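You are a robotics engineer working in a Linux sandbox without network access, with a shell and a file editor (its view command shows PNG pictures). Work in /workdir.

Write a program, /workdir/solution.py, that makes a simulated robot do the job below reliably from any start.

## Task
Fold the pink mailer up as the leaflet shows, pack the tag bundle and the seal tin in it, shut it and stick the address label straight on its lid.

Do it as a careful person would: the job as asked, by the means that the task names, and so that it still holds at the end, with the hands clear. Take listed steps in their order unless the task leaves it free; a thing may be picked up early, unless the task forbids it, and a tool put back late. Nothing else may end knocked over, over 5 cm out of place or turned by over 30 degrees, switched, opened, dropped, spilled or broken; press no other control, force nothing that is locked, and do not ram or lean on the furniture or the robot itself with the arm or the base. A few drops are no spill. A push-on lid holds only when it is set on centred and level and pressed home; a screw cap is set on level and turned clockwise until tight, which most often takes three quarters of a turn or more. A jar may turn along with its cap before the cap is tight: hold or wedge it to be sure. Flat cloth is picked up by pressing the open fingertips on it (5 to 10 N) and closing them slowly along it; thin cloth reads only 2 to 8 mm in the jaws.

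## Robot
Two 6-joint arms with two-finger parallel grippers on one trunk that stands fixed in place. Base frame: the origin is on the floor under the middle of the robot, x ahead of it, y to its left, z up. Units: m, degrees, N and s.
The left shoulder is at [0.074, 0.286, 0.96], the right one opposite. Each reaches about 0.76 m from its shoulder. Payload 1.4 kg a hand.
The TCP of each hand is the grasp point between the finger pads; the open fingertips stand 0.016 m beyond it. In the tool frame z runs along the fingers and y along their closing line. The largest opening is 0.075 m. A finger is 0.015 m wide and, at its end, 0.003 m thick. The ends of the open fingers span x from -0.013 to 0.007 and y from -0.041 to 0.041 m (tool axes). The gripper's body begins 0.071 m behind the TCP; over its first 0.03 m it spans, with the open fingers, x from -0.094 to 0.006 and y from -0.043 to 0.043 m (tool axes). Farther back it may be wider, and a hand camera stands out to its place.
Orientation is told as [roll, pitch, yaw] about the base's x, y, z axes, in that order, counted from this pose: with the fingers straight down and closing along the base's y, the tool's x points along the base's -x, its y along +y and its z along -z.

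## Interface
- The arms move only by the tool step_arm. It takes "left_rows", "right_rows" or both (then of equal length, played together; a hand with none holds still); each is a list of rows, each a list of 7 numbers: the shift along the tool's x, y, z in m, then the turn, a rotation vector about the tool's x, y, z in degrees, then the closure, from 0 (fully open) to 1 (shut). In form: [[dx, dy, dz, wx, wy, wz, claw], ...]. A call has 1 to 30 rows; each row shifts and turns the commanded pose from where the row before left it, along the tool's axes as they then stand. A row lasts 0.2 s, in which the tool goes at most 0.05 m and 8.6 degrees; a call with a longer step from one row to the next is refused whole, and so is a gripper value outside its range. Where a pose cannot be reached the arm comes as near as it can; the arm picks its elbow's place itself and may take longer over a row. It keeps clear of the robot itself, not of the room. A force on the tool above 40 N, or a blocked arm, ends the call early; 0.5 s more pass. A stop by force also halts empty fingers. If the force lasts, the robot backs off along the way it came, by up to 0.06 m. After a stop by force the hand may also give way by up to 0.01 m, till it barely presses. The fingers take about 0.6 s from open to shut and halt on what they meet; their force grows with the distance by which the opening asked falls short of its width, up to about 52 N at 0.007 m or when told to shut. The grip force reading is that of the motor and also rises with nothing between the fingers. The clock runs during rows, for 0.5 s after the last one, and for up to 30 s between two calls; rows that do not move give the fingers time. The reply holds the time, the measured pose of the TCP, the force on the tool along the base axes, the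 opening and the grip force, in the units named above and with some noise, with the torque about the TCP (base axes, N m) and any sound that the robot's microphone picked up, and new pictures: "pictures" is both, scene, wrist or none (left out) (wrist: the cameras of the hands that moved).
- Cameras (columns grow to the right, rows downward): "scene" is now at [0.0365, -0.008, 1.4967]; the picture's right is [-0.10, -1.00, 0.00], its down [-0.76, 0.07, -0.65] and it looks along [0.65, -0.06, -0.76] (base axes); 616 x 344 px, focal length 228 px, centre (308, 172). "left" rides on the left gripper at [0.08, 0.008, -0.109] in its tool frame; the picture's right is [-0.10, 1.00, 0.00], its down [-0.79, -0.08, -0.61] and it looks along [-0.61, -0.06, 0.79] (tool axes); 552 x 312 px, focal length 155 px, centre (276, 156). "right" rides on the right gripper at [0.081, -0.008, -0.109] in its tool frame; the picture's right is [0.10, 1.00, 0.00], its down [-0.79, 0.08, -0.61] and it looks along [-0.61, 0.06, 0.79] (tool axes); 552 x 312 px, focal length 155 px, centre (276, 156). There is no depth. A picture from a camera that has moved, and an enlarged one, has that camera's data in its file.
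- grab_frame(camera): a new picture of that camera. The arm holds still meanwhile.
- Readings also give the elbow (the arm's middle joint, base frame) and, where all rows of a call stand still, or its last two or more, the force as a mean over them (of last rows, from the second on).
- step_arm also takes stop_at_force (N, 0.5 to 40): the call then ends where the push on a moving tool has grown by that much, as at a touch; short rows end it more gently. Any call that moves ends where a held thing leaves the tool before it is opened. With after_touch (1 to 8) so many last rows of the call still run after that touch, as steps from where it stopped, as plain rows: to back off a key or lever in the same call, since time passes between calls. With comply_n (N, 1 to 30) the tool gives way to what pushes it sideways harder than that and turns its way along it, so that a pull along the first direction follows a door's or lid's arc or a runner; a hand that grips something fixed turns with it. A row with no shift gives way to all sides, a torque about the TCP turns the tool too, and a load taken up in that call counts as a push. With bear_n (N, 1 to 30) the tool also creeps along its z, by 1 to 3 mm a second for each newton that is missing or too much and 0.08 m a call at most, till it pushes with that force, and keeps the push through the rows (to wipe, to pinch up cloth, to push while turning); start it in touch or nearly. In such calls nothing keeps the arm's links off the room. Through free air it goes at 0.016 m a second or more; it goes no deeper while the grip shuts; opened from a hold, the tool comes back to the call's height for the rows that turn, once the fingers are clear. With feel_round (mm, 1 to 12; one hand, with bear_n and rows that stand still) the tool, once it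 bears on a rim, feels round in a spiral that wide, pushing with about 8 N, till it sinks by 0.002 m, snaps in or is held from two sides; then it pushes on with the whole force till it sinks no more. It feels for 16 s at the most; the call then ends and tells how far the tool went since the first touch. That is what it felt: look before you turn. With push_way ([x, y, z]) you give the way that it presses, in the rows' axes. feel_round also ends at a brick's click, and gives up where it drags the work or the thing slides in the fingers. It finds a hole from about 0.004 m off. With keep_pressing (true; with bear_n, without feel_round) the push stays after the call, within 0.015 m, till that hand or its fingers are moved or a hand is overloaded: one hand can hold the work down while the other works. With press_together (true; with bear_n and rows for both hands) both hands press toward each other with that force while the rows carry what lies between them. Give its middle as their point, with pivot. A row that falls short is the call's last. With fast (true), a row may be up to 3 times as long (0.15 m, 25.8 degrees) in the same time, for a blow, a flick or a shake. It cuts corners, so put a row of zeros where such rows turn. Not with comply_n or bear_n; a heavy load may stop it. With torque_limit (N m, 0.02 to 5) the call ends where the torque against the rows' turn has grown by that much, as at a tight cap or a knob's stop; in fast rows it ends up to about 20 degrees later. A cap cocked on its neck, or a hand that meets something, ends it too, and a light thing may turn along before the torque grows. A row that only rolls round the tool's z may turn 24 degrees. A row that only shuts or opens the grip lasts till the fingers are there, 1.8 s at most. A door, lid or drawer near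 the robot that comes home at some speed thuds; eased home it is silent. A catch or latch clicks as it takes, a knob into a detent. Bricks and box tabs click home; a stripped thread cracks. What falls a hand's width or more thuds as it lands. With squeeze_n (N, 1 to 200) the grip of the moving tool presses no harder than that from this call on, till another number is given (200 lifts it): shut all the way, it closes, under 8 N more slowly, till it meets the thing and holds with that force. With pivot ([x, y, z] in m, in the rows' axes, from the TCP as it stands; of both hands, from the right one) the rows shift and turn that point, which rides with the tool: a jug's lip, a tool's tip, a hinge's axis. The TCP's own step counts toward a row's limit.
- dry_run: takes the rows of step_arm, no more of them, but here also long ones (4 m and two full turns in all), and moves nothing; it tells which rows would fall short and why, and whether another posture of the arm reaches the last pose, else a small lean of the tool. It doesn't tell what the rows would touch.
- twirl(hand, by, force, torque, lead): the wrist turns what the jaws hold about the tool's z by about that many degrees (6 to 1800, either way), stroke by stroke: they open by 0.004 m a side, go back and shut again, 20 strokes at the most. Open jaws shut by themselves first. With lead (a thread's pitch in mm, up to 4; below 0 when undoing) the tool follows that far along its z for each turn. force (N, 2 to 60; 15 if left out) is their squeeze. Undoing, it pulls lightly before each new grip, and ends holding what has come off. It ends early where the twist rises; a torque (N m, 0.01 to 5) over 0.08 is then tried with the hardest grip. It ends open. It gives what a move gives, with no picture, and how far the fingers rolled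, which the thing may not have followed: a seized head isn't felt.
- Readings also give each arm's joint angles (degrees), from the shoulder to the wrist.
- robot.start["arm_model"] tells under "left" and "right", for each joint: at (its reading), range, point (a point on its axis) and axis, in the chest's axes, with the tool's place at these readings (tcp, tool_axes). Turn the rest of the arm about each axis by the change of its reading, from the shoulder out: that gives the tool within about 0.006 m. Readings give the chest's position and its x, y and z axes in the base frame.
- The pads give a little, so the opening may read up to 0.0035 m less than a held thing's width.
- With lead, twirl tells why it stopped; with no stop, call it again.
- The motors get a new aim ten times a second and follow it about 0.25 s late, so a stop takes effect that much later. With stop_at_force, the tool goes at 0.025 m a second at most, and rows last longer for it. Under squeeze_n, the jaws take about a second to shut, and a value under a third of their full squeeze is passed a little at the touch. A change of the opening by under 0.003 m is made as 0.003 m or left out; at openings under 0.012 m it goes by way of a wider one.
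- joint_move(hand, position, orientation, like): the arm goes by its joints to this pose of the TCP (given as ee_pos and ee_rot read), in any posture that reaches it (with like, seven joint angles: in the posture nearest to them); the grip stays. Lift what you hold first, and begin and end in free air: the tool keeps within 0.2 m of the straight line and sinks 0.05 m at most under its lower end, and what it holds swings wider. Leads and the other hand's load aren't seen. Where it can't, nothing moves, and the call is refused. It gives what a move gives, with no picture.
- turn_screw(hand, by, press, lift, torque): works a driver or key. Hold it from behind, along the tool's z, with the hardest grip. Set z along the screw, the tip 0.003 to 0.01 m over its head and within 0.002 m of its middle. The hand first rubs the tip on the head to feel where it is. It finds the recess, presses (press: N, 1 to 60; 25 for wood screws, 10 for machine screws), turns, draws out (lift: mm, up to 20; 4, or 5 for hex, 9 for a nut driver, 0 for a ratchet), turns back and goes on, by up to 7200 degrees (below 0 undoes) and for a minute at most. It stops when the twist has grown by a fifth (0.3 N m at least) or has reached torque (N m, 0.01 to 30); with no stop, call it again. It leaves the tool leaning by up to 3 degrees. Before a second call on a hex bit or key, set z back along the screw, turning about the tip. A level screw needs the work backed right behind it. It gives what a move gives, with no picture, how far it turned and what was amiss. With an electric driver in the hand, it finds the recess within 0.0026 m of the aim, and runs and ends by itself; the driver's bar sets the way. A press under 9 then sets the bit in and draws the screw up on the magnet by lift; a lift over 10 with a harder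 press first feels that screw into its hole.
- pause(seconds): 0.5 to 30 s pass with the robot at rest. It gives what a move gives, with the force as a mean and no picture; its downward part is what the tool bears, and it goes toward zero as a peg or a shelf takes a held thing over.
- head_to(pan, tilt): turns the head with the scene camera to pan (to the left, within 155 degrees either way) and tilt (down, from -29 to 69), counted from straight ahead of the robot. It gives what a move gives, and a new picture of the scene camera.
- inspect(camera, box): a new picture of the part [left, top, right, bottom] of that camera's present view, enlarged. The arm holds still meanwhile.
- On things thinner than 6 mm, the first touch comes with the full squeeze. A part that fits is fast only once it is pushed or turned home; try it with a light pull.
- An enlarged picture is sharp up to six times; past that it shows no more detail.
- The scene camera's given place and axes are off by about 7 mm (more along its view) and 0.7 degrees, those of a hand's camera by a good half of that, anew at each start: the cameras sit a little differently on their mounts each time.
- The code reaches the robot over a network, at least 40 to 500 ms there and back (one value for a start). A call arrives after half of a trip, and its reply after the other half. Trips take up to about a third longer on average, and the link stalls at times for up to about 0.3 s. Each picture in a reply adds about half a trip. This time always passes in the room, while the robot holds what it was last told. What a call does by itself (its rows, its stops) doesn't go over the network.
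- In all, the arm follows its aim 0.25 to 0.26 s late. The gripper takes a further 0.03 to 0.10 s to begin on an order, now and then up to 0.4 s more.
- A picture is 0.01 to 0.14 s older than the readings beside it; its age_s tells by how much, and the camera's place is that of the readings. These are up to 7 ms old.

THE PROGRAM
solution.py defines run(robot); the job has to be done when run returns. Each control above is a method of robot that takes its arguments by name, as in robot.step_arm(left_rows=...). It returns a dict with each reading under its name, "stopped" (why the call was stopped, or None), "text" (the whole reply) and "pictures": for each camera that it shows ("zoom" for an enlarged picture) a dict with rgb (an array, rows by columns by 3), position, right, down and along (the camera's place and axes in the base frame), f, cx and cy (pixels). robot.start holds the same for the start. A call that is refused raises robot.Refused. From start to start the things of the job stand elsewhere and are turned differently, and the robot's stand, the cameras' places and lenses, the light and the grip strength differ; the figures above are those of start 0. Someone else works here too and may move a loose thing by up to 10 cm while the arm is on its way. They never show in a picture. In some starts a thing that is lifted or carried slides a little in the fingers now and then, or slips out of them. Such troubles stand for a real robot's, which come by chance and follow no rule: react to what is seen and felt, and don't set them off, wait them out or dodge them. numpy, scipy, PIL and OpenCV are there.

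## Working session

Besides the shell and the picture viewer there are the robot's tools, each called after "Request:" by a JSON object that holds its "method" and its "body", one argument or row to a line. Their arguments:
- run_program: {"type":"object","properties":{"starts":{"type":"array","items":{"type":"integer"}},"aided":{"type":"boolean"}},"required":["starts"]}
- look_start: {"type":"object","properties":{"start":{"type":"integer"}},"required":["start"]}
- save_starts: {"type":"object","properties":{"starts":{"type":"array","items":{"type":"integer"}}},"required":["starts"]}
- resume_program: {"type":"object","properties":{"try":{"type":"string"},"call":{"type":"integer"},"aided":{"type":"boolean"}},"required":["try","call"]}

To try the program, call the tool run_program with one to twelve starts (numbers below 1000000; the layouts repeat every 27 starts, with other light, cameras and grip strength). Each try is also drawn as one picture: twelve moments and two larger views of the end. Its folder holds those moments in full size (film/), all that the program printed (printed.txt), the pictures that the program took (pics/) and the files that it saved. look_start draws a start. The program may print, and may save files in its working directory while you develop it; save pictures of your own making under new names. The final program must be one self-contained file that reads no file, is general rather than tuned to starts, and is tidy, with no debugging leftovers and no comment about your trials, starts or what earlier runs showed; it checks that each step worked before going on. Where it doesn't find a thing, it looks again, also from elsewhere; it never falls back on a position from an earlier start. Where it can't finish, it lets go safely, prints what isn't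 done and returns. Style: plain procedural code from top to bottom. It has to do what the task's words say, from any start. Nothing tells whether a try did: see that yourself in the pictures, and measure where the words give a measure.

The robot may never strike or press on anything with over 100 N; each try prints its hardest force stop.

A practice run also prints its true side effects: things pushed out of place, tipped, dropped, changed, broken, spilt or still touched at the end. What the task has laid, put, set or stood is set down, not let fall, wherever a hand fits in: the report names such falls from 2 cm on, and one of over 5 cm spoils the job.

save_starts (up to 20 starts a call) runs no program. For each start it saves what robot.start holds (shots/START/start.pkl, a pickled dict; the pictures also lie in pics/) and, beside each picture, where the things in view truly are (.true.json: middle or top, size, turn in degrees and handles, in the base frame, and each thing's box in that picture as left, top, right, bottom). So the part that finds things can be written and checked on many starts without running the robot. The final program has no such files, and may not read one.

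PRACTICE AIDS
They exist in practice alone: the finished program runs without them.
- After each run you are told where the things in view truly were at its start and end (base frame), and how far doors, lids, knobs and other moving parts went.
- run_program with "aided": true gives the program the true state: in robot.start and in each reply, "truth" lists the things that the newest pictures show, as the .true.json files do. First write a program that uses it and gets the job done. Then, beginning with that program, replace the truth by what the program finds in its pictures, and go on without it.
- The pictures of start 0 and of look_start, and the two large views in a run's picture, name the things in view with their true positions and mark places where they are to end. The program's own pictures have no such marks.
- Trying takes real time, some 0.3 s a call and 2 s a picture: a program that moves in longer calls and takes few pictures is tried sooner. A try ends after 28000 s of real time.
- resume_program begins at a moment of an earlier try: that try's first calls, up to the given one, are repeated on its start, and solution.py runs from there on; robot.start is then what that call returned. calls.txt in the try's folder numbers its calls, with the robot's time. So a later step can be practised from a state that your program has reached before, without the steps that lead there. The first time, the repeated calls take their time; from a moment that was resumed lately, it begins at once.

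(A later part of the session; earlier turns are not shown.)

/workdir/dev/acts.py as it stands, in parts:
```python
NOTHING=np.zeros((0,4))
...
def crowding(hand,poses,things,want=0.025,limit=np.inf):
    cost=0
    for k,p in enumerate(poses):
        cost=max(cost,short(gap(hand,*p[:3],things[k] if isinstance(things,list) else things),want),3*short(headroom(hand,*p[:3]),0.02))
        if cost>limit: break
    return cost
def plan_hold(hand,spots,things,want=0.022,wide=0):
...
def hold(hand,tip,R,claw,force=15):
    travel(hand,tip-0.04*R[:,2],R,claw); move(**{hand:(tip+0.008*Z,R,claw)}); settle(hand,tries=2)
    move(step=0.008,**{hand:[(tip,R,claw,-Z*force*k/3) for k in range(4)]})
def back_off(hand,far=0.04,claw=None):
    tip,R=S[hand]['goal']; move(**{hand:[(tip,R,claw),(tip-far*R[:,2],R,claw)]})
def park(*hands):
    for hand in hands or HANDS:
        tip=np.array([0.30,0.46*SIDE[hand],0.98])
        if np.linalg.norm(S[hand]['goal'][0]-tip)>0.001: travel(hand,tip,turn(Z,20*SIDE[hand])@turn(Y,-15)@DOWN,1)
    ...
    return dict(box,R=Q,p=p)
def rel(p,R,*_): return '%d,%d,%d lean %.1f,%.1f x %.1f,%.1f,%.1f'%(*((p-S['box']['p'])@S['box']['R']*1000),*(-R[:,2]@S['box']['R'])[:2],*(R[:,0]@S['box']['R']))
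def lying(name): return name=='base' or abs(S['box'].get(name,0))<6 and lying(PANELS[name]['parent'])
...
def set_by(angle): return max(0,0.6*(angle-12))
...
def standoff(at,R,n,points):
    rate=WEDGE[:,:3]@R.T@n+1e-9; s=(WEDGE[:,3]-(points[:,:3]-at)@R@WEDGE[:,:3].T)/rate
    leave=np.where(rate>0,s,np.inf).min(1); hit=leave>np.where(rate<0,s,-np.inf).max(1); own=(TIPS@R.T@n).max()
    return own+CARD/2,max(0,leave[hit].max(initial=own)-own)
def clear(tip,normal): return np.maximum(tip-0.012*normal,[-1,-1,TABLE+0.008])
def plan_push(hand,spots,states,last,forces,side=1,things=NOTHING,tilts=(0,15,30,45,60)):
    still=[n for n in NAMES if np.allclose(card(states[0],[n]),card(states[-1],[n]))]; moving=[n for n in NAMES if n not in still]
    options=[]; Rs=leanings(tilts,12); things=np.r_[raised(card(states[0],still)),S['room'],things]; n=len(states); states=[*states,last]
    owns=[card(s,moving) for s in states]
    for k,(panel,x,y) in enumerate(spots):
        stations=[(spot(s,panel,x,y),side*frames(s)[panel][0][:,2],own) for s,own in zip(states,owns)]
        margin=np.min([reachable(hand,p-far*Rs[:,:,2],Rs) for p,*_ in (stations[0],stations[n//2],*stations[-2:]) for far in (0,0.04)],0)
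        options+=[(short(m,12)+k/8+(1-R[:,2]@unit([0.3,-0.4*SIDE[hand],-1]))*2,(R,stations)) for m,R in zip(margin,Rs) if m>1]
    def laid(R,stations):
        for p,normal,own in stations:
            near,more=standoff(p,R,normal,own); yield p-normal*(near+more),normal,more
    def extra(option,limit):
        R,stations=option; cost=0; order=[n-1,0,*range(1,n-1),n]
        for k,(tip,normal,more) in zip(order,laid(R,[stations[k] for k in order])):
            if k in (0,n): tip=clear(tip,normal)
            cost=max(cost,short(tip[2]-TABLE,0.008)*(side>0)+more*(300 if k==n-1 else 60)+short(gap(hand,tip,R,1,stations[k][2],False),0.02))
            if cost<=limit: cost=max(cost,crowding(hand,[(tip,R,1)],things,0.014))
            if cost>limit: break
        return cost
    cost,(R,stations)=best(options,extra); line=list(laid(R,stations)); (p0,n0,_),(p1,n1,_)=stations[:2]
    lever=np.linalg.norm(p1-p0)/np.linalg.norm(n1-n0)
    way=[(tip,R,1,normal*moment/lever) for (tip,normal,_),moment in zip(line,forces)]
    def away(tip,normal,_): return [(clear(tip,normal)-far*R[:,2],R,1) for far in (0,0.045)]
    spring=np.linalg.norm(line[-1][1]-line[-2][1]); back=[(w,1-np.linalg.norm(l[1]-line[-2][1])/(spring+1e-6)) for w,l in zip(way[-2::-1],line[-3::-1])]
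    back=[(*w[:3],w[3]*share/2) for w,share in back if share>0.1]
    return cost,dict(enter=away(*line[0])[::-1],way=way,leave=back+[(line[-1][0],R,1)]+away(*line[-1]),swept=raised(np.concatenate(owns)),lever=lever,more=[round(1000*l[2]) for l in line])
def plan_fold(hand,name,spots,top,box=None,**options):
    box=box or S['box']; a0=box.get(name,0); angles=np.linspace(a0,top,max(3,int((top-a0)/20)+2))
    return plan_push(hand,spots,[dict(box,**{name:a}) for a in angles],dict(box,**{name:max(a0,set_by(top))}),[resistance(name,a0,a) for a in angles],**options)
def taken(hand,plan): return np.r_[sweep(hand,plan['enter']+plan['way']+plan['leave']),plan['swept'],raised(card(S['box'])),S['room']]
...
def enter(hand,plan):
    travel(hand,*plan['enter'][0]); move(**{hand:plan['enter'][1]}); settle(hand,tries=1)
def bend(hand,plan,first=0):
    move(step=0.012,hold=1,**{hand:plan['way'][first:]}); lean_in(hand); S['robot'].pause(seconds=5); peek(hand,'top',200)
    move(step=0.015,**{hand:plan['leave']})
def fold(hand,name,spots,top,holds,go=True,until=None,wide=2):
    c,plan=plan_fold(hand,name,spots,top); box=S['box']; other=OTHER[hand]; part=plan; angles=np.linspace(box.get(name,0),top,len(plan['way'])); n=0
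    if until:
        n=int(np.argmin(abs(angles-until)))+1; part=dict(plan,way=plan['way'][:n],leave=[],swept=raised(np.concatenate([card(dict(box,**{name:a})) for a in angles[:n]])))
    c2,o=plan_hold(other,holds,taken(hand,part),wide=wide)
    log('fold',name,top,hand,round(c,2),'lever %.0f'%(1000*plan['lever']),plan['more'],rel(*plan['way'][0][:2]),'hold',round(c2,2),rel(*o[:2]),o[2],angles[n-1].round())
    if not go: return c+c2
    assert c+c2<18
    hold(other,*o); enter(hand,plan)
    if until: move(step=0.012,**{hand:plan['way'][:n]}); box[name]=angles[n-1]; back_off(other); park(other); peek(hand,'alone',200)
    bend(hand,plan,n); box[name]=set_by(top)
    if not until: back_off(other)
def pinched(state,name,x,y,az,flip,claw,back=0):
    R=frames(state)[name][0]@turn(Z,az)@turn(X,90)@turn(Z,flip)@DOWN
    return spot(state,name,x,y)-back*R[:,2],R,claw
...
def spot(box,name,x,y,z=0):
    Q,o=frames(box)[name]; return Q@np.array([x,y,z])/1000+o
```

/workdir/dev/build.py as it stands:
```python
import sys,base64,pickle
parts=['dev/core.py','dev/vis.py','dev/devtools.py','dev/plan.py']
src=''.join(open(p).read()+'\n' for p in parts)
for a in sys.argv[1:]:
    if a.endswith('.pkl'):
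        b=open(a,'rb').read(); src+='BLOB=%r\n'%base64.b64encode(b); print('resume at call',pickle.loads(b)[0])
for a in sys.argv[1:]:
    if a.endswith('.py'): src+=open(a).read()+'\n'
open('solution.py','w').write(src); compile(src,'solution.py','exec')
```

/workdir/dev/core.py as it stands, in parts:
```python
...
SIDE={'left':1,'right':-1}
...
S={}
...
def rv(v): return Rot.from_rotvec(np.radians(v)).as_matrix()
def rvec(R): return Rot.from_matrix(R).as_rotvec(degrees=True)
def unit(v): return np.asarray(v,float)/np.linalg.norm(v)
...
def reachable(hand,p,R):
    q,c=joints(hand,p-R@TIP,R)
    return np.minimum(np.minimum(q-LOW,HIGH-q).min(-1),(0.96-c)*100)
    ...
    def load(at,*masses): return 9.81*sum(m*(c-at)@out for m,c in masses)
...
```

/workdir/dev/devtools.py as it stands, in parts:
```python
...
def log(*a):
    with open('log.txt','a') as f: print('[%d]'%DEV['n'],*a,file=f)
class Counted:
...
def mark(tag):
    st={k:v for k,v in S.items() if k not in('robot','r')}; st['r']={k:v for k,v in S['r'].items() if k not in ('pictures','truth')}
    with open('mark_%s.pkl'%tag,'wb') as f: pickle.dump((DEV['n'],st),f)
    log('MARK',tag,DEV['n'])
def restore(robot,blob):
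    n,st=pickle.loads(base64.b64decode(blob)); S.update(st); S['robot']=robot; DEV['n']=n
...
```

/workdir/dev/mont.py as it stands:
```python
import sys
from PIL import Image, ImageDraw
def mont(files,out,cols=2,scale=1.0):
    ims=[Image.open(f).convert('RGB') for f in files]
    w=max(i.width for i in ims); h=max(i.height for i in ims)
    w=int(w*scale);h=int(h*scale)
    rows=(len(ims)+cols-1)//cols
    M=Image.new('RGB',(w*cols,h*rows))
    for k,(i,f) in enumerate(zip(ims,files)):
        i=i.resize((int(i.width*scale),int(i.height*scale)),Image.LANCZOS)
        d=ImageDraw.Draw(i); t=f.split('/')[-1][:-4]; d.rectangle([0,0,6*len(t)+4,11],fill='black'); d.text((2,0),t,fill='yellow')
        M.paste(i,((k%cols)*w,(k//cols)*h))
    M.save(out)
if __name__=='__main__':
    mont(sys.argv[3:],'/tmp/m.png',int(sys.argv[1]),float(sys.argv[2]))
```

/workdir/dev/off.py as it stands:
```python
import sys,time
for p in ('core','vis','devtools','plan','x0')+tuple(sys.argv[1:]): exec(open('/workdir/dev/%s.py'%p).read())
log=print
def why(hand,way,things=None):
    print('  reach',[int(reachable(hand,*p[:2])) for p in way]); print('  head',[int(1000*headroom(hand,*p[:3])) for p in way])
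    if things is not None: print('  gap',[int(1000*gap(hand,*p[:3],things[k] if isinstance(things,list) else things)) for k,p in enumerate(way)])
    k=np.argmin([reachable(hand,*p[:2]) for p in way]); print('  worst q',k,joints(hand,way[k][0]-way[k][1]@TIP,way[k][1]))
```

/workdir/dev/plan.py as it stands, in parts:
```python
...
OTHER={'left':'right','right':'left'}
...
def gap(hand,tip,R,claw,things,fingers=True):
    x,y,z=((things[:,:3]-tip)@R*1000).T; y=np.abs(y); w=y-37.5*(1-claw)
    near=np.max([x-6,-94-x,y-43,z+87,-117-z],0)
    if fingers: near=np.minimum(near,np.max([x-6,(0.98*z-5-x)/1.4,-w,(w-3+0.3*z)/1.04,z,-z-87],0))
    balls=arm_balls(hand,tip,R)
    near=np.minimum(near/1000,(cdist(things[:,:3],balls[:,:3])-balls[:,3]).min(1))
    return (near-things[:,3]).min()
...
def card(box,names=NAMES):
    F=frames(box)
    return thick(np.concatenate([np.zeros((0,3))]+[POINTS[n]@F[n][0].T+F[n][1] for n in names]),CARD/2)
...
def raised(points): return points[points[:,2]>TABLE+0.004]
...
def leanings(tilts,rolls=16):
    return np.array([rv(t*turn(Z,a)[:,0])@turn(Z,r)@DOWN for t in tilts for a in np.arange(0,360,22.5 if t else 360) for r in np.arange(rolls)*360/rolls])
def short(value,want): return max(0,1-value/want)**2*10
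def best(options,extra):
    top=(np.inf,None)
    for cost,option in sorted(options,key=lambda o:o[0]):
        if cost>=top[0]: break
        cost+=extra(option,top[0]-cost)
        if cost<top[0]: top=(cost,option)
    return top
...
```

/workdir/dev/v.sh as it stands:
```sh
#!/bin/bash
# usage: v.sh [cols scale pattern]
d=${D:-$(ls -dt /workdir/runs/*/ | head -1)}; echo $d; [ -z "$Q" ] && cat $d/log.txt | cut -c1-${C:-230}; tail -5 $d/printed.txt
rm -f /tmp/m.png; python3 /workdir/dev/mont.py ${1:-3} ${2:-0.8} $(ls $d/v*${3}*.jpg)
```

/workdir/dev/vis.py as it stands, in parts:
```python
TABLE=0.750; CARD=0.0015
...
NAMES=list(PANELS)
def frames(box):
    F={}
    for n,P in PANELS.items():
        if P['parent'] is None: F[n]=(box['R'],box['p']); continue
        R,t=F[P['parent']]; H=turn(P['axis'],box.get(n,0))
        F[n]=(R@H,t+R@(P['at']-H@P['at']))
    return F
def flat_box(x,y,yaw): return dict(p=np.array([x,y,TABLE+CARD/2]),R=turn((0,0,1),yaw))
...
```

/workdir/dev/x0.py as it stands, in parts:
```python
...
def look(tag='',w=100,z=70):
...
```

Request:
{"method": "resume_program", "body": {
  "try": "runs/041_start0",
  "call": 47,
  "aided": true
}}

```text
start 0: the program ran to its end; ended at 223 s after 49 calls; force stops 0; side effects: none; picture: runs/043_start0/film.png
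truly, at the start (base frame, m): pink mailer middle [0.428, 0.124, 0.751], turned -103.0 degrees; tag bundle middle [0.436, -0.348, 0.768], turned -18.0 degrees; pink mailer inside top [0.432, 0.123, 0.752], turned -103.0 degrees; seal tin middle [0.412, -0.421, 0.767], turned -18.0 degrees; address label middle [0.464, -0.262, 0.834], turned -18.0 degrees; pink mailer right front ear middle [0.322, 0.038, 0.751], turned to -0.0 degrees (shut 90.0, open 0.0); pink mailer front wall middle [0.345, 0.143, 0.751], turned to 0.0 degrees (shut 90.0, open 0.0); pink mailer right outer wall middle [0.401, 0.012, 0.751], turned to -0.0 degrees (shut 90.0, open 0.0); pink mailer right wall top middle [0.394, -0.019, 0.751], turned to 0.0 degrees (shut 90.0, open 0.0); pink mailer right inner wall middle [0.387, -0.049, 0.751], turned to 0.0 degrees (shut 90.0, open 0.0); pink mailer right back ear middle [0.484, -0.001, 0.751], turned to 0.0 degrees (shut 90.0, open 0.0); pink mailer left front ear middle [0.371, 0.248, 0.751], turned to -0.0 degrees (shut 90.0, open 0.0); pink mailer back wall middle [0.511, 0.104, 0.751], turned to -0.0 degrees (shut 90.0, open 0.0); pink mailer left outer wall middle [0.454, 0.236, 0.751], turned to -0.0 degrees (shut 90.0, open 0.0); pink mailer left wall top middle [0.461, 0.266, 0.751], turned to 0.0 degrees (shut 90.0, open 0.0); label feeder middle [0.476, -0.223, 0.796], turned -18.0 degrees
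truly, at the end (base frame, m): pink mailer middle [0.373, 0.1, 0.751], turned -44.0 degrees; tag bundle middle [0.436, -0.348, 0.768], turned -18.0 degrees; pink mailer inside top [0.375, 0.103, 0.752], turned -44.0 degrees; seal tin middle [0.412, -0.421, 0.767], turned -18.0 degrees; address label middle [0.464, -0.262, 0.834], turned -18.0 degrees; pink mailer left lid wing middle [0.386, 0.256, 0.845], turned to 16.6 degrees (shut 90.0, open 0.0); pink mailer tuck flap middle [0.494, 0.225, 0.905], turned to 0.1 degrees (shut 90.0, open 0.0); pink mailer left back ear middle [0.346, 0.228, 0.773], turned to 0.2 degrees (shut 90.0, open 0.0); swap goods board middle [0.45, -0.305, 0.754], turned -18.0 degrees; pink mailer left inner wall middle [0.245, 0.224, 0.751], turned to -0.0 degrees (shut 90.0, open 0.0); pink mailer lid middle [0.46, 0.19, 0.84], turned to 0.5 degrees (shut 90.0, open 0.0); pink mailer left wall top middle [0.268, 0.202, 0.751], turned to -0.0 degrees (shut 90.0, open 0.0); label feeder middle [0.476, -0.223, 0.796], turned -18.0 degrees; pink mailer left outer wall middle [0.29, 0.18, 0.751], turned to 0.0 degrees (shut 90.0, open 0.0); pink mailer back wall middle [0.424, 0.153, 0.774], turned to 52.2 degrees (shut 90.0, open 0.0); pink mailer left front ear middle [0.242, 0.121, 0.769], turned to -0.0 degrees (shut 90.0, open 0.0)
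truly, parts that move: pink mailer right front ear turns from 90 (shut) to 0 (open) degrees: -0 at the start, -0 to 2.2 on the way, 1.2 at the end; pink mailer front wall turns from 90 (shut) to 0 (open) degrees: 0 at the start, -4.5 to 108.9 on the way, 42 at the end; pink mailer right outer wall turns from 90 (shut) to 0 (open) degrees: -0 at the start, -0 to 0.8 on the way, 0.4 at the end; pink mailer right wall top turns from 90 (shut) to 0 (open) degrees: 0 at the start, 0 to 0.1 on the way, 0 at the end; pink mailer right inner wall turns from 90 (shut) to 0 (open) degrees: 0 at the start, 0 to 0 on the way, 0 at the end; pink mailer right back ear turns from 90 (shut) to 0 (open) degrees: 0 at the start, 0 to 0.2 on the way, 0.2 at the end; pink mailer left front ear turns from 90 (shut) to 0 (open) degrees: -0 at the start, -0 to -0 on the way, -0 at the end; pink mailer back wall turns from 90 (shut) to 0 (open) degrees: -0 at the start, -1 to 107.7 on the way, 52.2 at the end
```

```bash
cd /workdir; C=330 dev/v.sh 3 0.8
```

```text
/workdir/runs/043_start0/
[48] 35 right hand would fall short: row 17, 18, 19, 20, 21, 22, 23, 24, 25, 26, 27, 28, 29, 30 (row 17: the arm would meet the robot's body; short by 0.007 m and 0.0 degrees; no clear posture reaches the last pose from here) [26, 1, -23, -46, -46]
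[49] 50 right hand would fall short: row 20, 21, 22, 23, 24, 25, 26, 27, 28, 29, 30 (row 20: the arm would meet the robot's body; short by 0.006 m and 0.0 degrees; no clear posture reaches the last pose from here) [19, 19, -1, -26, -51]
[50] 65 right hand would fall short: row 24, 25, 26, 27, 28, 29, 30 (row 24: the arm would meet the robot's body; short by 0.007 m and 0.0 degrees; no clear posture reaches the last pose from here; it does with the tool turned by [7.0, 13.0, 0.0] degrees about the base axes) [-5, -5, -5, -10, -31]
[50] handle 0.25 45,-83,-6 lean 0.3,-0.8 x 1.0,0.2,-0.2
[54]    T pinch 349 127 788 -87 t41 | front 49 back 48 outerL 1 fearR 1 outerR 1
[56]    T down 391 129 751 -81 t0 | front 89 back 48 outerL 1 fearR 1 outerR 1
[60]    T home 406 132 751 -80 t0 | front 48 wingL 16
[60] MARK c 60
[60] fold back 158 left 5.23 lever 94 [17, 8, 2, 0, 0, 0, 0, 1] -70,134,57 lean -0.7,0.1 x 0.5,-0.6,0.6 hold 2.41 39,-15,4 lean -0.1,-0.7 x -0.1,-0.7,-0.7 0.3 104.0
[72]    T alone 348 90 751 -55 t0 | back 57 lid 1 wingL 17
[73]   lean in 1.8 + 0.0 N
[75]    T top 339 78 751 -47 t0 | back 55 lid 1 wingL 17
[78]    T back2 348 77 751 -52 t0 | back 55 lid 1 wingL 17
[78] MARK d 78
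[78] fold front 158 right 0.34 lever 42 [4, 0, 0, 0, 0, 0, 0, 0] 55,-90,25 lean 0.3,-0.6 x 0.9,0.4,-0.1 hold 0.03 -39,15,2 lean -0.0,-0.3 x -0.1,-1.0,-0.3 0.3 103.0
[89]    T alone 374 104 751 -43 t0 | front 55 back 53 lid 1 fearR 1
[90]   lean in 4.0 + 0.0 N
[92]    T top 374 104 751 -43 t0 | front 28 back 52 fearR 1
[96]    T front2 373 100 751 -44 t0 | back 52 wingL 17
[96] MARK e 96
```

View /tmp/m.png

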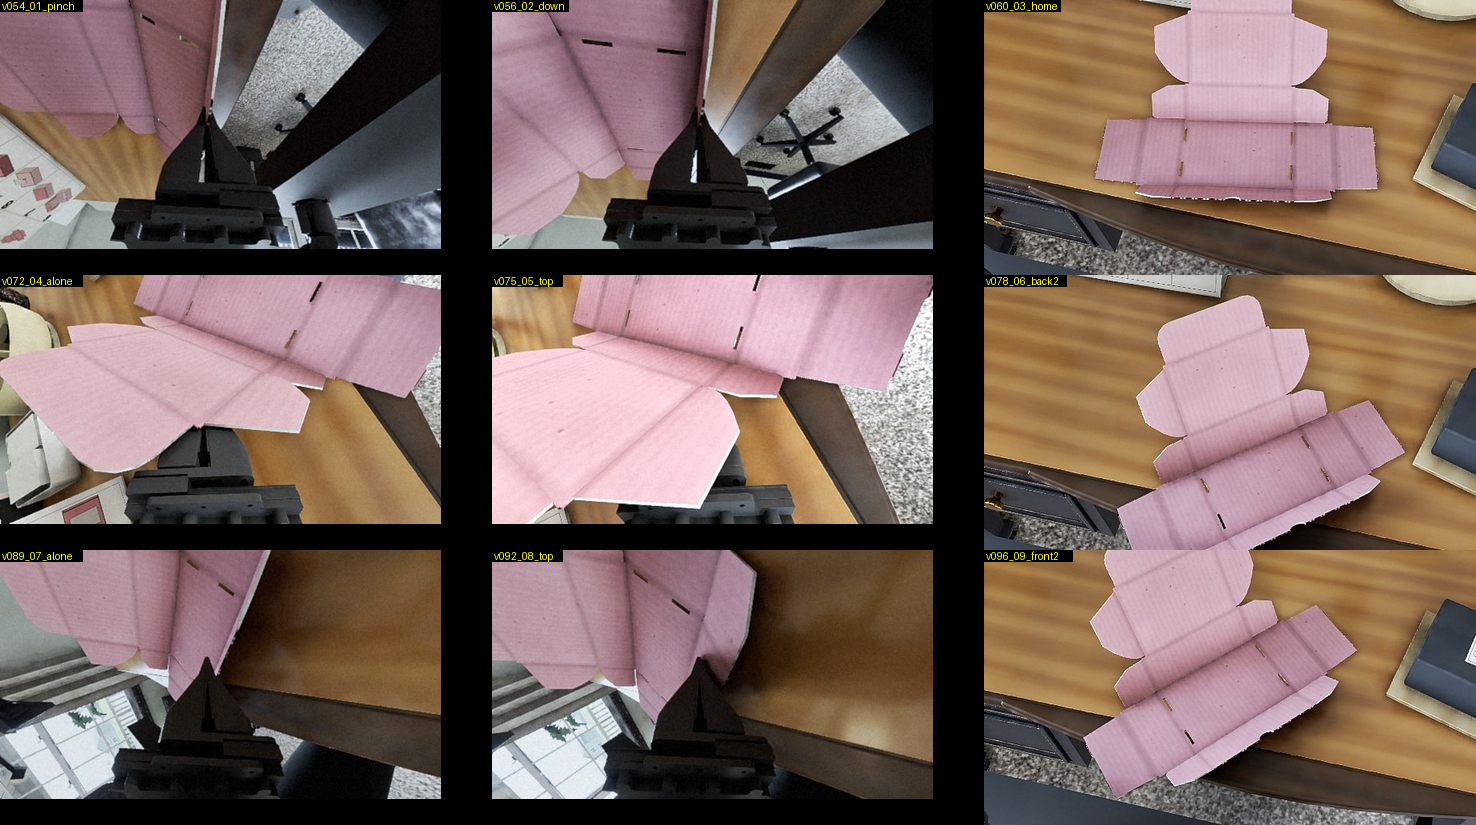

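```bash
cd /workdir; cat > dev/e29.py <<'E'
def front_over(go=True): return fold('right','front',[('front',x,-98) for x in (40,60,20)],156,[(-40,25),(-60,25),(-80,20),(-100,15)],go)
def back_over(go=True): return fold('left','back',[('lid',x,y) for y in (150,135) for x in (0,-40,-70)],152,[(150,0),(170,0)],go)
def ear(name,hand,go=True,top=165):
    s=1 if name[-1]=='R' else -1; t=-1 if name[0]=='f' else 1
    return fold(hand,name,[(name,s*x,t*y) for y in (75,88,100) for x in (122,110)],top,[(-s*x,-t*y) for x in (20,45,65,100) for y in (0,20)],go)
def run(robot):
    robot=Counted(robot); restore(robot,BLOB); box=S['box']; box['back']=50
    front_over(); park(); look('front2'); mark('d')
    back_over(); park(); look('back2'); mark('e')
    ear('fearR','right'); park(); look('fearR'); mark('f')
    ear('fearL','left'); park(); look('fearL'); mark('g')
E
cat > /tmp/t.py <<'E'
exec(open('/workdir/dev/off.py').read()); exec(open('/workdir/dev/acts.py').read()); exec(open('/workdir/dev/e29.py').read())
S.update(pickle.load(open('/workdir/runs/043_start0/mark_c.pkl','rb'))[1]); box=S['box']
for x,yaw in ((0.39,-65),(0.39,-80),(0.39,-95)):
  box.update(flat_box(x,0.13,yaw),front=47,back=51); print(yaw)
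  front_over(0); box['front']=85; back_over(0); box['back']=85
  for n,h in (('fearR','right'),('fearL','left'),('bearR','right'),('bearL','left')): t=time.time(); ear(n,h,0)
E
python3 /tmp/t.py;  python3 dev/build.py dev/x0.py dev/acts.py dev/e29.py runs/043_start0/mark_c.pkl
```

```text
-65
fold front 156 right 0.38 lever 42 [5, 0, 0, 0, 0, 0, 0, 0] 39,-90,24 lean 0.2,-0.7 x 1.0,0.2,-0.2 hold 2.63 -40,25,3 lean -0.5,0.2 x -0.8,0.4,-0.5 1 156.0
fold back 152 left 2.52 lever 94 [12, 0, 0, 0, 0, 0, 0, 0] -70,130,60 lean -0.6,0.3 x -0.0,-0.9,0.4 hold 2.15 149,0,2 lean 0.5,-0.2 x -0.4,-0.9,0.0 1 152.0
fold fearR 165 right 1.8 lever 39 [2, 0, 0, 0, 0, 0, 0, 0, 0, 0, 0] 121,-65,43 lean 0.2,0.1 x -1.0,-0.1,0.2 hold 3.38 -99,0,3 lean -0.5,-0.2 x 0.8,-0.5,0.4 1 165.0
fold fearL 165 left 2.45 lever 26 [22, 11, 3, 0, 0, 0, 0, 0, 0, 0, 0] -110,-85,29 lean -0.6,0.3 x 0.6,-0.3,0.7 hold 1.56 45,0,3 lean 0.0,-0.5 x 0.1,-0.9,-0.5 0.3 165.0
fold bearR 165 right 2.72 lever 26 [27, 15, 9, 1, 0, 0, 0, 0, 0, 0, 0] 110,90,29 lean 0.5,-0.5 x -0.9,-0.2,0.4 hold 3.02 -99,0,3 lean 0.0,-0.5 x 0.1,-0.9,-0.5 0.3 165.0
fold bearL 165 left 12.23 lever 26 [37, 24, 11, 4, 0, 0, 0, 0, 0, 0, 0] -110,100,28 lean -0.3,-0.6 x 0.9,-0.4,0.0 hold 1.74 65,0,3 lean 0.0,-0.5 x 0.1,-0.9,-0.5 0.3 165.0
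-80
fold front 156 right 0.55 lever 42 [7, 2, 0, 0, 0, 0, 0, 0] 40,-93,22 lean 0.4,-0.6 x 0.9,-0.0,-0.5 hold 2.2 -39,24,2 lean -0.2,0.3 x -1.0,0.1,-0.2 1 156.0
fold back 152 left 4.43 lever 94 [19, 2, 0, 0, 0, 0, 0, 0] -69,135,56 lean -0.7,0.1 x 0.2,-0.9,0.4 hold 2.25 169,0,1 lean 0.3,-0.1 x -0.2,-1.0,0.0 1 152.0
fold fearR 165 right 2.68 lever 38 [1, 2, 0, 0, 0, 0, 0, 0, 0, 0, 0] 122,-66,43 lean 0.2,0.1 x -0.9,-0.3,0.2 hold 3.35 -99,0,3 lean -0.5,-0.1 x 0.8,-0.2,0.5 1 165.0
fold fearL 165 left 1.51 lever 38 [2, 1, 0, 0, 0, 0, 0, 0, 0, 0, 0] -122,-65,43 lean -0.2,0.1 x 1.0,-0.2,0.2 hold 3.25 99,0,2 lean 0.3,-0.2 x -0.8,-0.6,0.1 1 165.0
fold bearR 165 right 2.96 lever 38 [13, 6, 2, 0, 0, 0, 0, 0, 0, 0, 0] 121,77,42 lean 0.5,-0.7 x -0.7,-0.7,-0.2 hold 1.84 -65,0,3 lean 0.0,-0.5 x 0.1,-0.9,-0.5 0.3 165.0
fold bearL 165 left 2.92 lever 38 [9, 5, 1, 0, 0, 0, 0, 0, 0, 0, 0] -122,72,42 lean -0.4,-0.6 x 0.9,-0.3,0.3 hold 1.86 99,0,3 lean -0.1,-0.5 x -0.2,-0.9,-0.5 0.3 165.0
-95
fold front 156 right 0.61 lever 42 [8, 3, 0, 0, 0, 0, 0, 0] 40,-94,21 lean 0.5,-0.5 x 0.8,0.2,-0.5 hold 1.59 -60,24,2 lean 0.0,-0.3 x 0.1,-1.0,-0.3 0.3 156.0
fold back 152 left 7.48 lever 94 [32, 23, 15, 1, 0, 0, 0, 15] -70,145,48 lean -0.7,-0.1 x 0.7,-0.4,0.6 hold 2.35 170,0,4 lean 0.4,-0.3 x 0.0,-0.9,-0.4 1 152.0
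fold fearR 165 right 1.67 lever 38 [7, 10, 9, 9, 9, 9, 7, 5, 3, 3, 9] 121,-69,30 lean 0.3,0.0 x 1.0,0.1,-0.3 hold 2.13 -100,0,3 lean 0.0,-0.5 x 0.1,-0.9,-0.5 0.3 165.0
fold fearL 165 left 2.12 lever 38 [8, 3, 0, 0, 0, 0, 0, 0, 0, 0, 0] -121,-72,42 lean -0.7,0.2 x 0.6,-0.3,0.7 hold 1.56 45,0,3 lean 0.0,-0.5 x 0.1,-0.9,-0.5 0.3 165.0
fold bearR 165 right 2.87 lever 39 [26, 17, 9, 4, 0, 0, 0, 0, 0, 0, 0] 122,90,29 lean 0.7,-0.2 x 0.4,0.9,-0.1 hold 1.35 -45,0,3 lean 0.0,-0.5 x 0.1,-0.9,-0.5 0.3 165.0
fold bearL 165 left 1.73 lever 38 [7, 4, 2, 0, 0, 0, 0, 0, 0, 0, 0] -122,70,42 lean -0.5,-0.5 x 0.9,-0.1,0.5 hold 2.01 100,0,3 lean -0.1,-0.5 x -0.2,-0.9,-0.5 0.3 165.0
resume at call 60
```

```bash
cd /workdir; python3 - <<'E'
s=open('dev/acts.py').read()
a=s.index('def plan_push'); b=s.index('def plan_fold')
s=s[:a]+'''def plan_push(hand,spots,states,last,forces,side=1,things=NOTHING,shares=(0,0.35,0.7),soft=1):
    still=[n for n in NAMES if np.allclose(card(states[0],[n]),card(states[-1],[n]))]; moving=[n for n in NAMES if n not in still]
    options=[]; Rs=leanings((0,15,30,45,60),12); things=np.r_[raised(card(states[0],still)),S['room'],things]; n=len(states); states=[*states,last]
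    owns=[card(s,moving) for s in states]
    for k,(panel,x,y) in enumerate(spots):
        Qs=[frames(s)[panel][0] for s in states]
        for share in shares:
            stations=[(spot(s,panel,x,y),side*Q[:,2],own,rv(share*rvec(Q@Qs[n//2].T))) for s,Q,own in zip(states,Qs,owns)]
            margin=np.min([reachable(hand,p-far*(Q@Rs)[:,:,2],Q@Rs) for p,_,_,Q in (stations[0],stations[n//2],*stations[-2:]) for far in (0,0.04)],0)
            options+=[(short(m,12)+k/8+share+(1-R[:,2]@unit([0.3,-0.4*SIDE[hand],-1]))*2,(R,stations)) for m,R in zip(margin,Rs) if m>1]
    def laid(R,p,normal,own,Q):
        near,more=standoff(p,Q@R,normal,own); return p-normal*(near+more*soft),Q@R,normal,more
    def extra(option,limit):
        R,stations=option; cost=0
        for k in [n-1,0,*range(1,n-1),n]:
            tip,Q,normal,more=laid(R,*stations[k])
            if k in (0,n): tip=clear(tip,normal)
            cost=max(cost,short(tip[2]-TABLE,0.008)*(side>0)+more*(200 if k==n-1 else 60)+short(gap(hand,tip,Q,1,stations[k][2],False),0.02))
            if cost<=limit: cost=max(cost,crowding(hand,[(tip,Q,1)],things,0.014))
            if cost>limit: break
        return cost
    cost,(R,stations)=best(options,extra); line=[laid(R,*s) for s in stations]; (p0,n0,*_),(p1,n1,*_)=stations[:2]
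    lever=np.linalg.norm(p1-p0)/np.linalg.norm(n1-n0)
    way=[(tip,Q,1,normal*moment/lever) for (tip,Q,normal,_),moment in zip(line,forces)]
    def away(tip,Q,normal,_): return [(clear(tip,normal)-far*Q[:,2],Q,1) for far in (0,0.045)]
    spring=np.linalg.norm(line[-1][2]-line[-2][2]); back=[(w,1-np.linalg.norm(l[2]-line[-2][2])/(spring+1e-6)) for w,l in zip(way[-2::-1],line[-3::-1])]
    back=[(*w[:3],w[3]*share/2) for w,share in back if share>0.1]
    return cost,dict(enter=away(*line[0])[::-1],way=way,leave=back+[(*line[-1][:2],1)]+away(*line[-1]),swept=raised(np.concatenate(owns)),lever=lever,more=[round(1000*l[3]) for l in line])
'''+s[b:]
a=s.index('def fold('); b=s.index('def pinched')
s=s[:a]+'''def fold(hand,name,spots,top,holds,go=True,wide=6,**options):
    t=time.time(); c,plan=plan_fold(hand,name,spots,top,**options); box=S['box']; other=OTHER[hand]
    c2,o=plan_hold(other,holds,taken(hand,plan),wide=wide)
    log('fold',name,top,hand,round(c,2),'L%.0f'%(1000*plan['lever']),plan['more'],rel(*plan['way'][0]),'>',rel(*plan['way'][-1]),'hold',round(c2,2),rel(*o),o[2],'%.0fs'%(time.time()-t))
    if not go: return c+c2
    assert c+c2<18
    hold(other,*o); enter(hand,plan); bend(hand,plan); box[name]=set_by(top); back_off(other)
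'''+s[b:]
s=s.replace("'%d,%d,%d lean %.1f,%.1f x %.1f,%.1f,%.1f'%(*((p-S['box']['p'])@S['box']['R']*1000),*(-R[:,2]@S['box']['R'])[:2],*(R[:,0]@S['box']['R']))","'(%d,%d,%d l%d,%d x%d,%d)'%(*((p-S['box']['p'])@S['box']['R']*1000),*(-R[:,2]@S['box']['R']*10)[:2].round(),*(R[:,0]@S['box']['R']*10)[:2].round())")
open('dev/acts.py','w').write(s)
s=open('dev/e29.py').read()
s=s.replace("top=165","top=155").replace("for y in (75,88,100) for x in (122,110)],top,[(-s*x,-t*y) for x in (20,45,65,100) for y in (0,20)],go)","for y in (70,80) for x in (122,)],top,[(-s*x,-t*y) for x in (20,45,65,100) for y in (0,20)],go,soft=0.5)")
s+="    ear('bearR','right'); park(); look('bearR'); mark('h')\n    ear('bearL','left'); park(); look('bearL'); mark('i')\n"
open('dev/e29.py','w').write(s)
E
sed -i 's/((0.39,-65),(0.39,-80),(0.39,-95))/((0.39,-80),)/' /tmp/t.py; python3 /tmp/t.py;  python3 dev/build.py dev/x0.py dev/acts.py dev/e29.py runs/043_start0/mark_c.pkl
```

```text
-80
fold front 156 right 0.55 L42 [7, 2, 0, 0, 0, 0, 0, 0] (40,-93,22 l4,-6 x9,0) > (40,-19,20 l4,-6 x9,0) hold 2.53 (-39,24,2 l0,-3 x-2,-10) 0.3 1s
fold back 152 left 4.43 L94 [19, 2, 0, 0, 0, 0, 0, 0] (-69,135,56 l-7,1 x2,-9) > (-70,-25,47 l-7,1 x2,-9) hold 6.25 (169,0,1 l3,-1 x-2,-10) 1 2s
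fold fearR 155 right 1.13 L38 [11, 8, 4, 1, 0, 0, 0, 0, 0, 0] (122,-68,22 l3,1 x-9,-3) > (51,-35,25 l3,1 x-9,-3) hold 2.13 (-99,0,3 l0,-5 x1,-9) 0.3 1s
fold fearL 155 left 0.78 L39 [10, 6, 3, 0, 0, 0, 0, 0, 0, 0] (-121,-67,23 l-3,0 x10,-2) > (-51,-36,25 l-3,0 x10,-2) hold 2.37 (99,0,3 l0,-5 x1,-9) 0.3 1s
fold bearR 155 right 1.25 L39 [11, 9, 5, 1, 0, 0, 0, 0, 0, 0] (121,70,22 l7,-3 x1,-9) > (50,38,25 l1,-7 x-6,-6) hold 2.13 (-99,0,3 l0,-5 x1,-9) 0.3 1s
fold bearL 155 left 2.82 L39 [11, 8, 6, 1, 0, 0, 0, 0, 0, 0] (-122,70,22 l-6,-4 x0,-9) > (-50,38,25 l0,-7 x7,-5) hold 1.86 (99,0,3 l-1,-5 x-2,-9) 0.3 1s
resume at call 60
```

```bash
cd /workdir; ls; ls dev; wc -l dev/*.py; cat dev/v.sh; cat dev/build.py
```

```text
dev
pics
runs
shots
solution.py
start0
acts.py
acts_old.py
build.py
cal1.py
cal2.py
cal3.py
core.py
devtools.py
e1.py
e10.py
e11.py
e12.py
e13.py
e14.py
e15.py
e16.py
e17.py
e18.py
e19.py
e2.py
e20.py
e21.py
e22.py
e23.py
e24.py
e25.py
e26.py
e27.py
e28.py
e29.py
e3.py
e4.py
e5.py
e6.py
e7.py
e8.py
e9.py
lib0.py
mont.py
off.py
plan.py
topdown.py
v.sh
vis.py
vis0.py
x0.py
   148 dev/acts.py
   143 dev/acts_old.py
     9 dev/build.py
    14 dev/cal1.py
    27 dev/cal2.py
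    18 dev/cal3.py
   119 dev/core.py
    34 dev/devtools.py
    21 dev/e1.py
    11 dev/e10.py
    27 dev/e11.py
    25 dev/e12.py
    20 dev/e13.py
    22 dev/e14.py
    17 dev/e15.py
     8 dev/e16.py
    14 dev/e17.py
    22 dev/e18.py
    27 dev/e19.py
    27 dev/e2.py
    28 dev/e20.py
    23 dev/e21.py
    18 dev/e22.py
    18 dev/e23.py
    22 dev/e24.py
    22 dev/e25.py
    38 dev/e26.py
    27 dev/e27.py
    26 dev/e28.py
    13 dev/e29.py
    15 dev/e3.py
    17 dev/e4.py
    22 dev/e5.py
    18 dev/e6.py
    17 dev/e7.py
    19 dev/e8.py
    26 dev/e9.py
    88 dev/lib0.py
    15 dev/mont.py
     7 dev/off.py
    64 dev/plan.py
    14 dev/topdown.py
   108 dev/vis.py
   112 dev/vis0.py
    49 dev/x0.py
  1579 total
#!/bin/bash
# usage: v.sh [cols scale pattern]
d=${D:-$(ls -dt /workdir/runs/*/ | head -1)}; echo $d; [ -z "$Q" ] && cat $d/log.txt | cut -c1-${C:-230}; tail -5 $d/printed.txt
rm -f /tmp/m.png; python3 /workdir/dev/mont.py ${1:-3} ${2:-0.8} $(ls $d/v*${3}*.jpg)
import sys,base64,pickle
parts=['dev/core.py','dev/vis.py','dev/devtools.py','dev/plan.py']
src=''.join(open(p).read()+'\n' for p in parts)
for a in sys.argv[1:]:
    if a.endswith('.pkl'):
        b=open(a,'rb').read(); src+='BLOB=%r\n'%base64.b64encode(b); print('resume at call',pickle.loads(b)[0])
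for a in sys.argv[1:]:
    if a.endswith('.py'): src+=open(a).read()+'\n'
open('solution.py','w').write(src); compile(src,'solution.py','exec')
```

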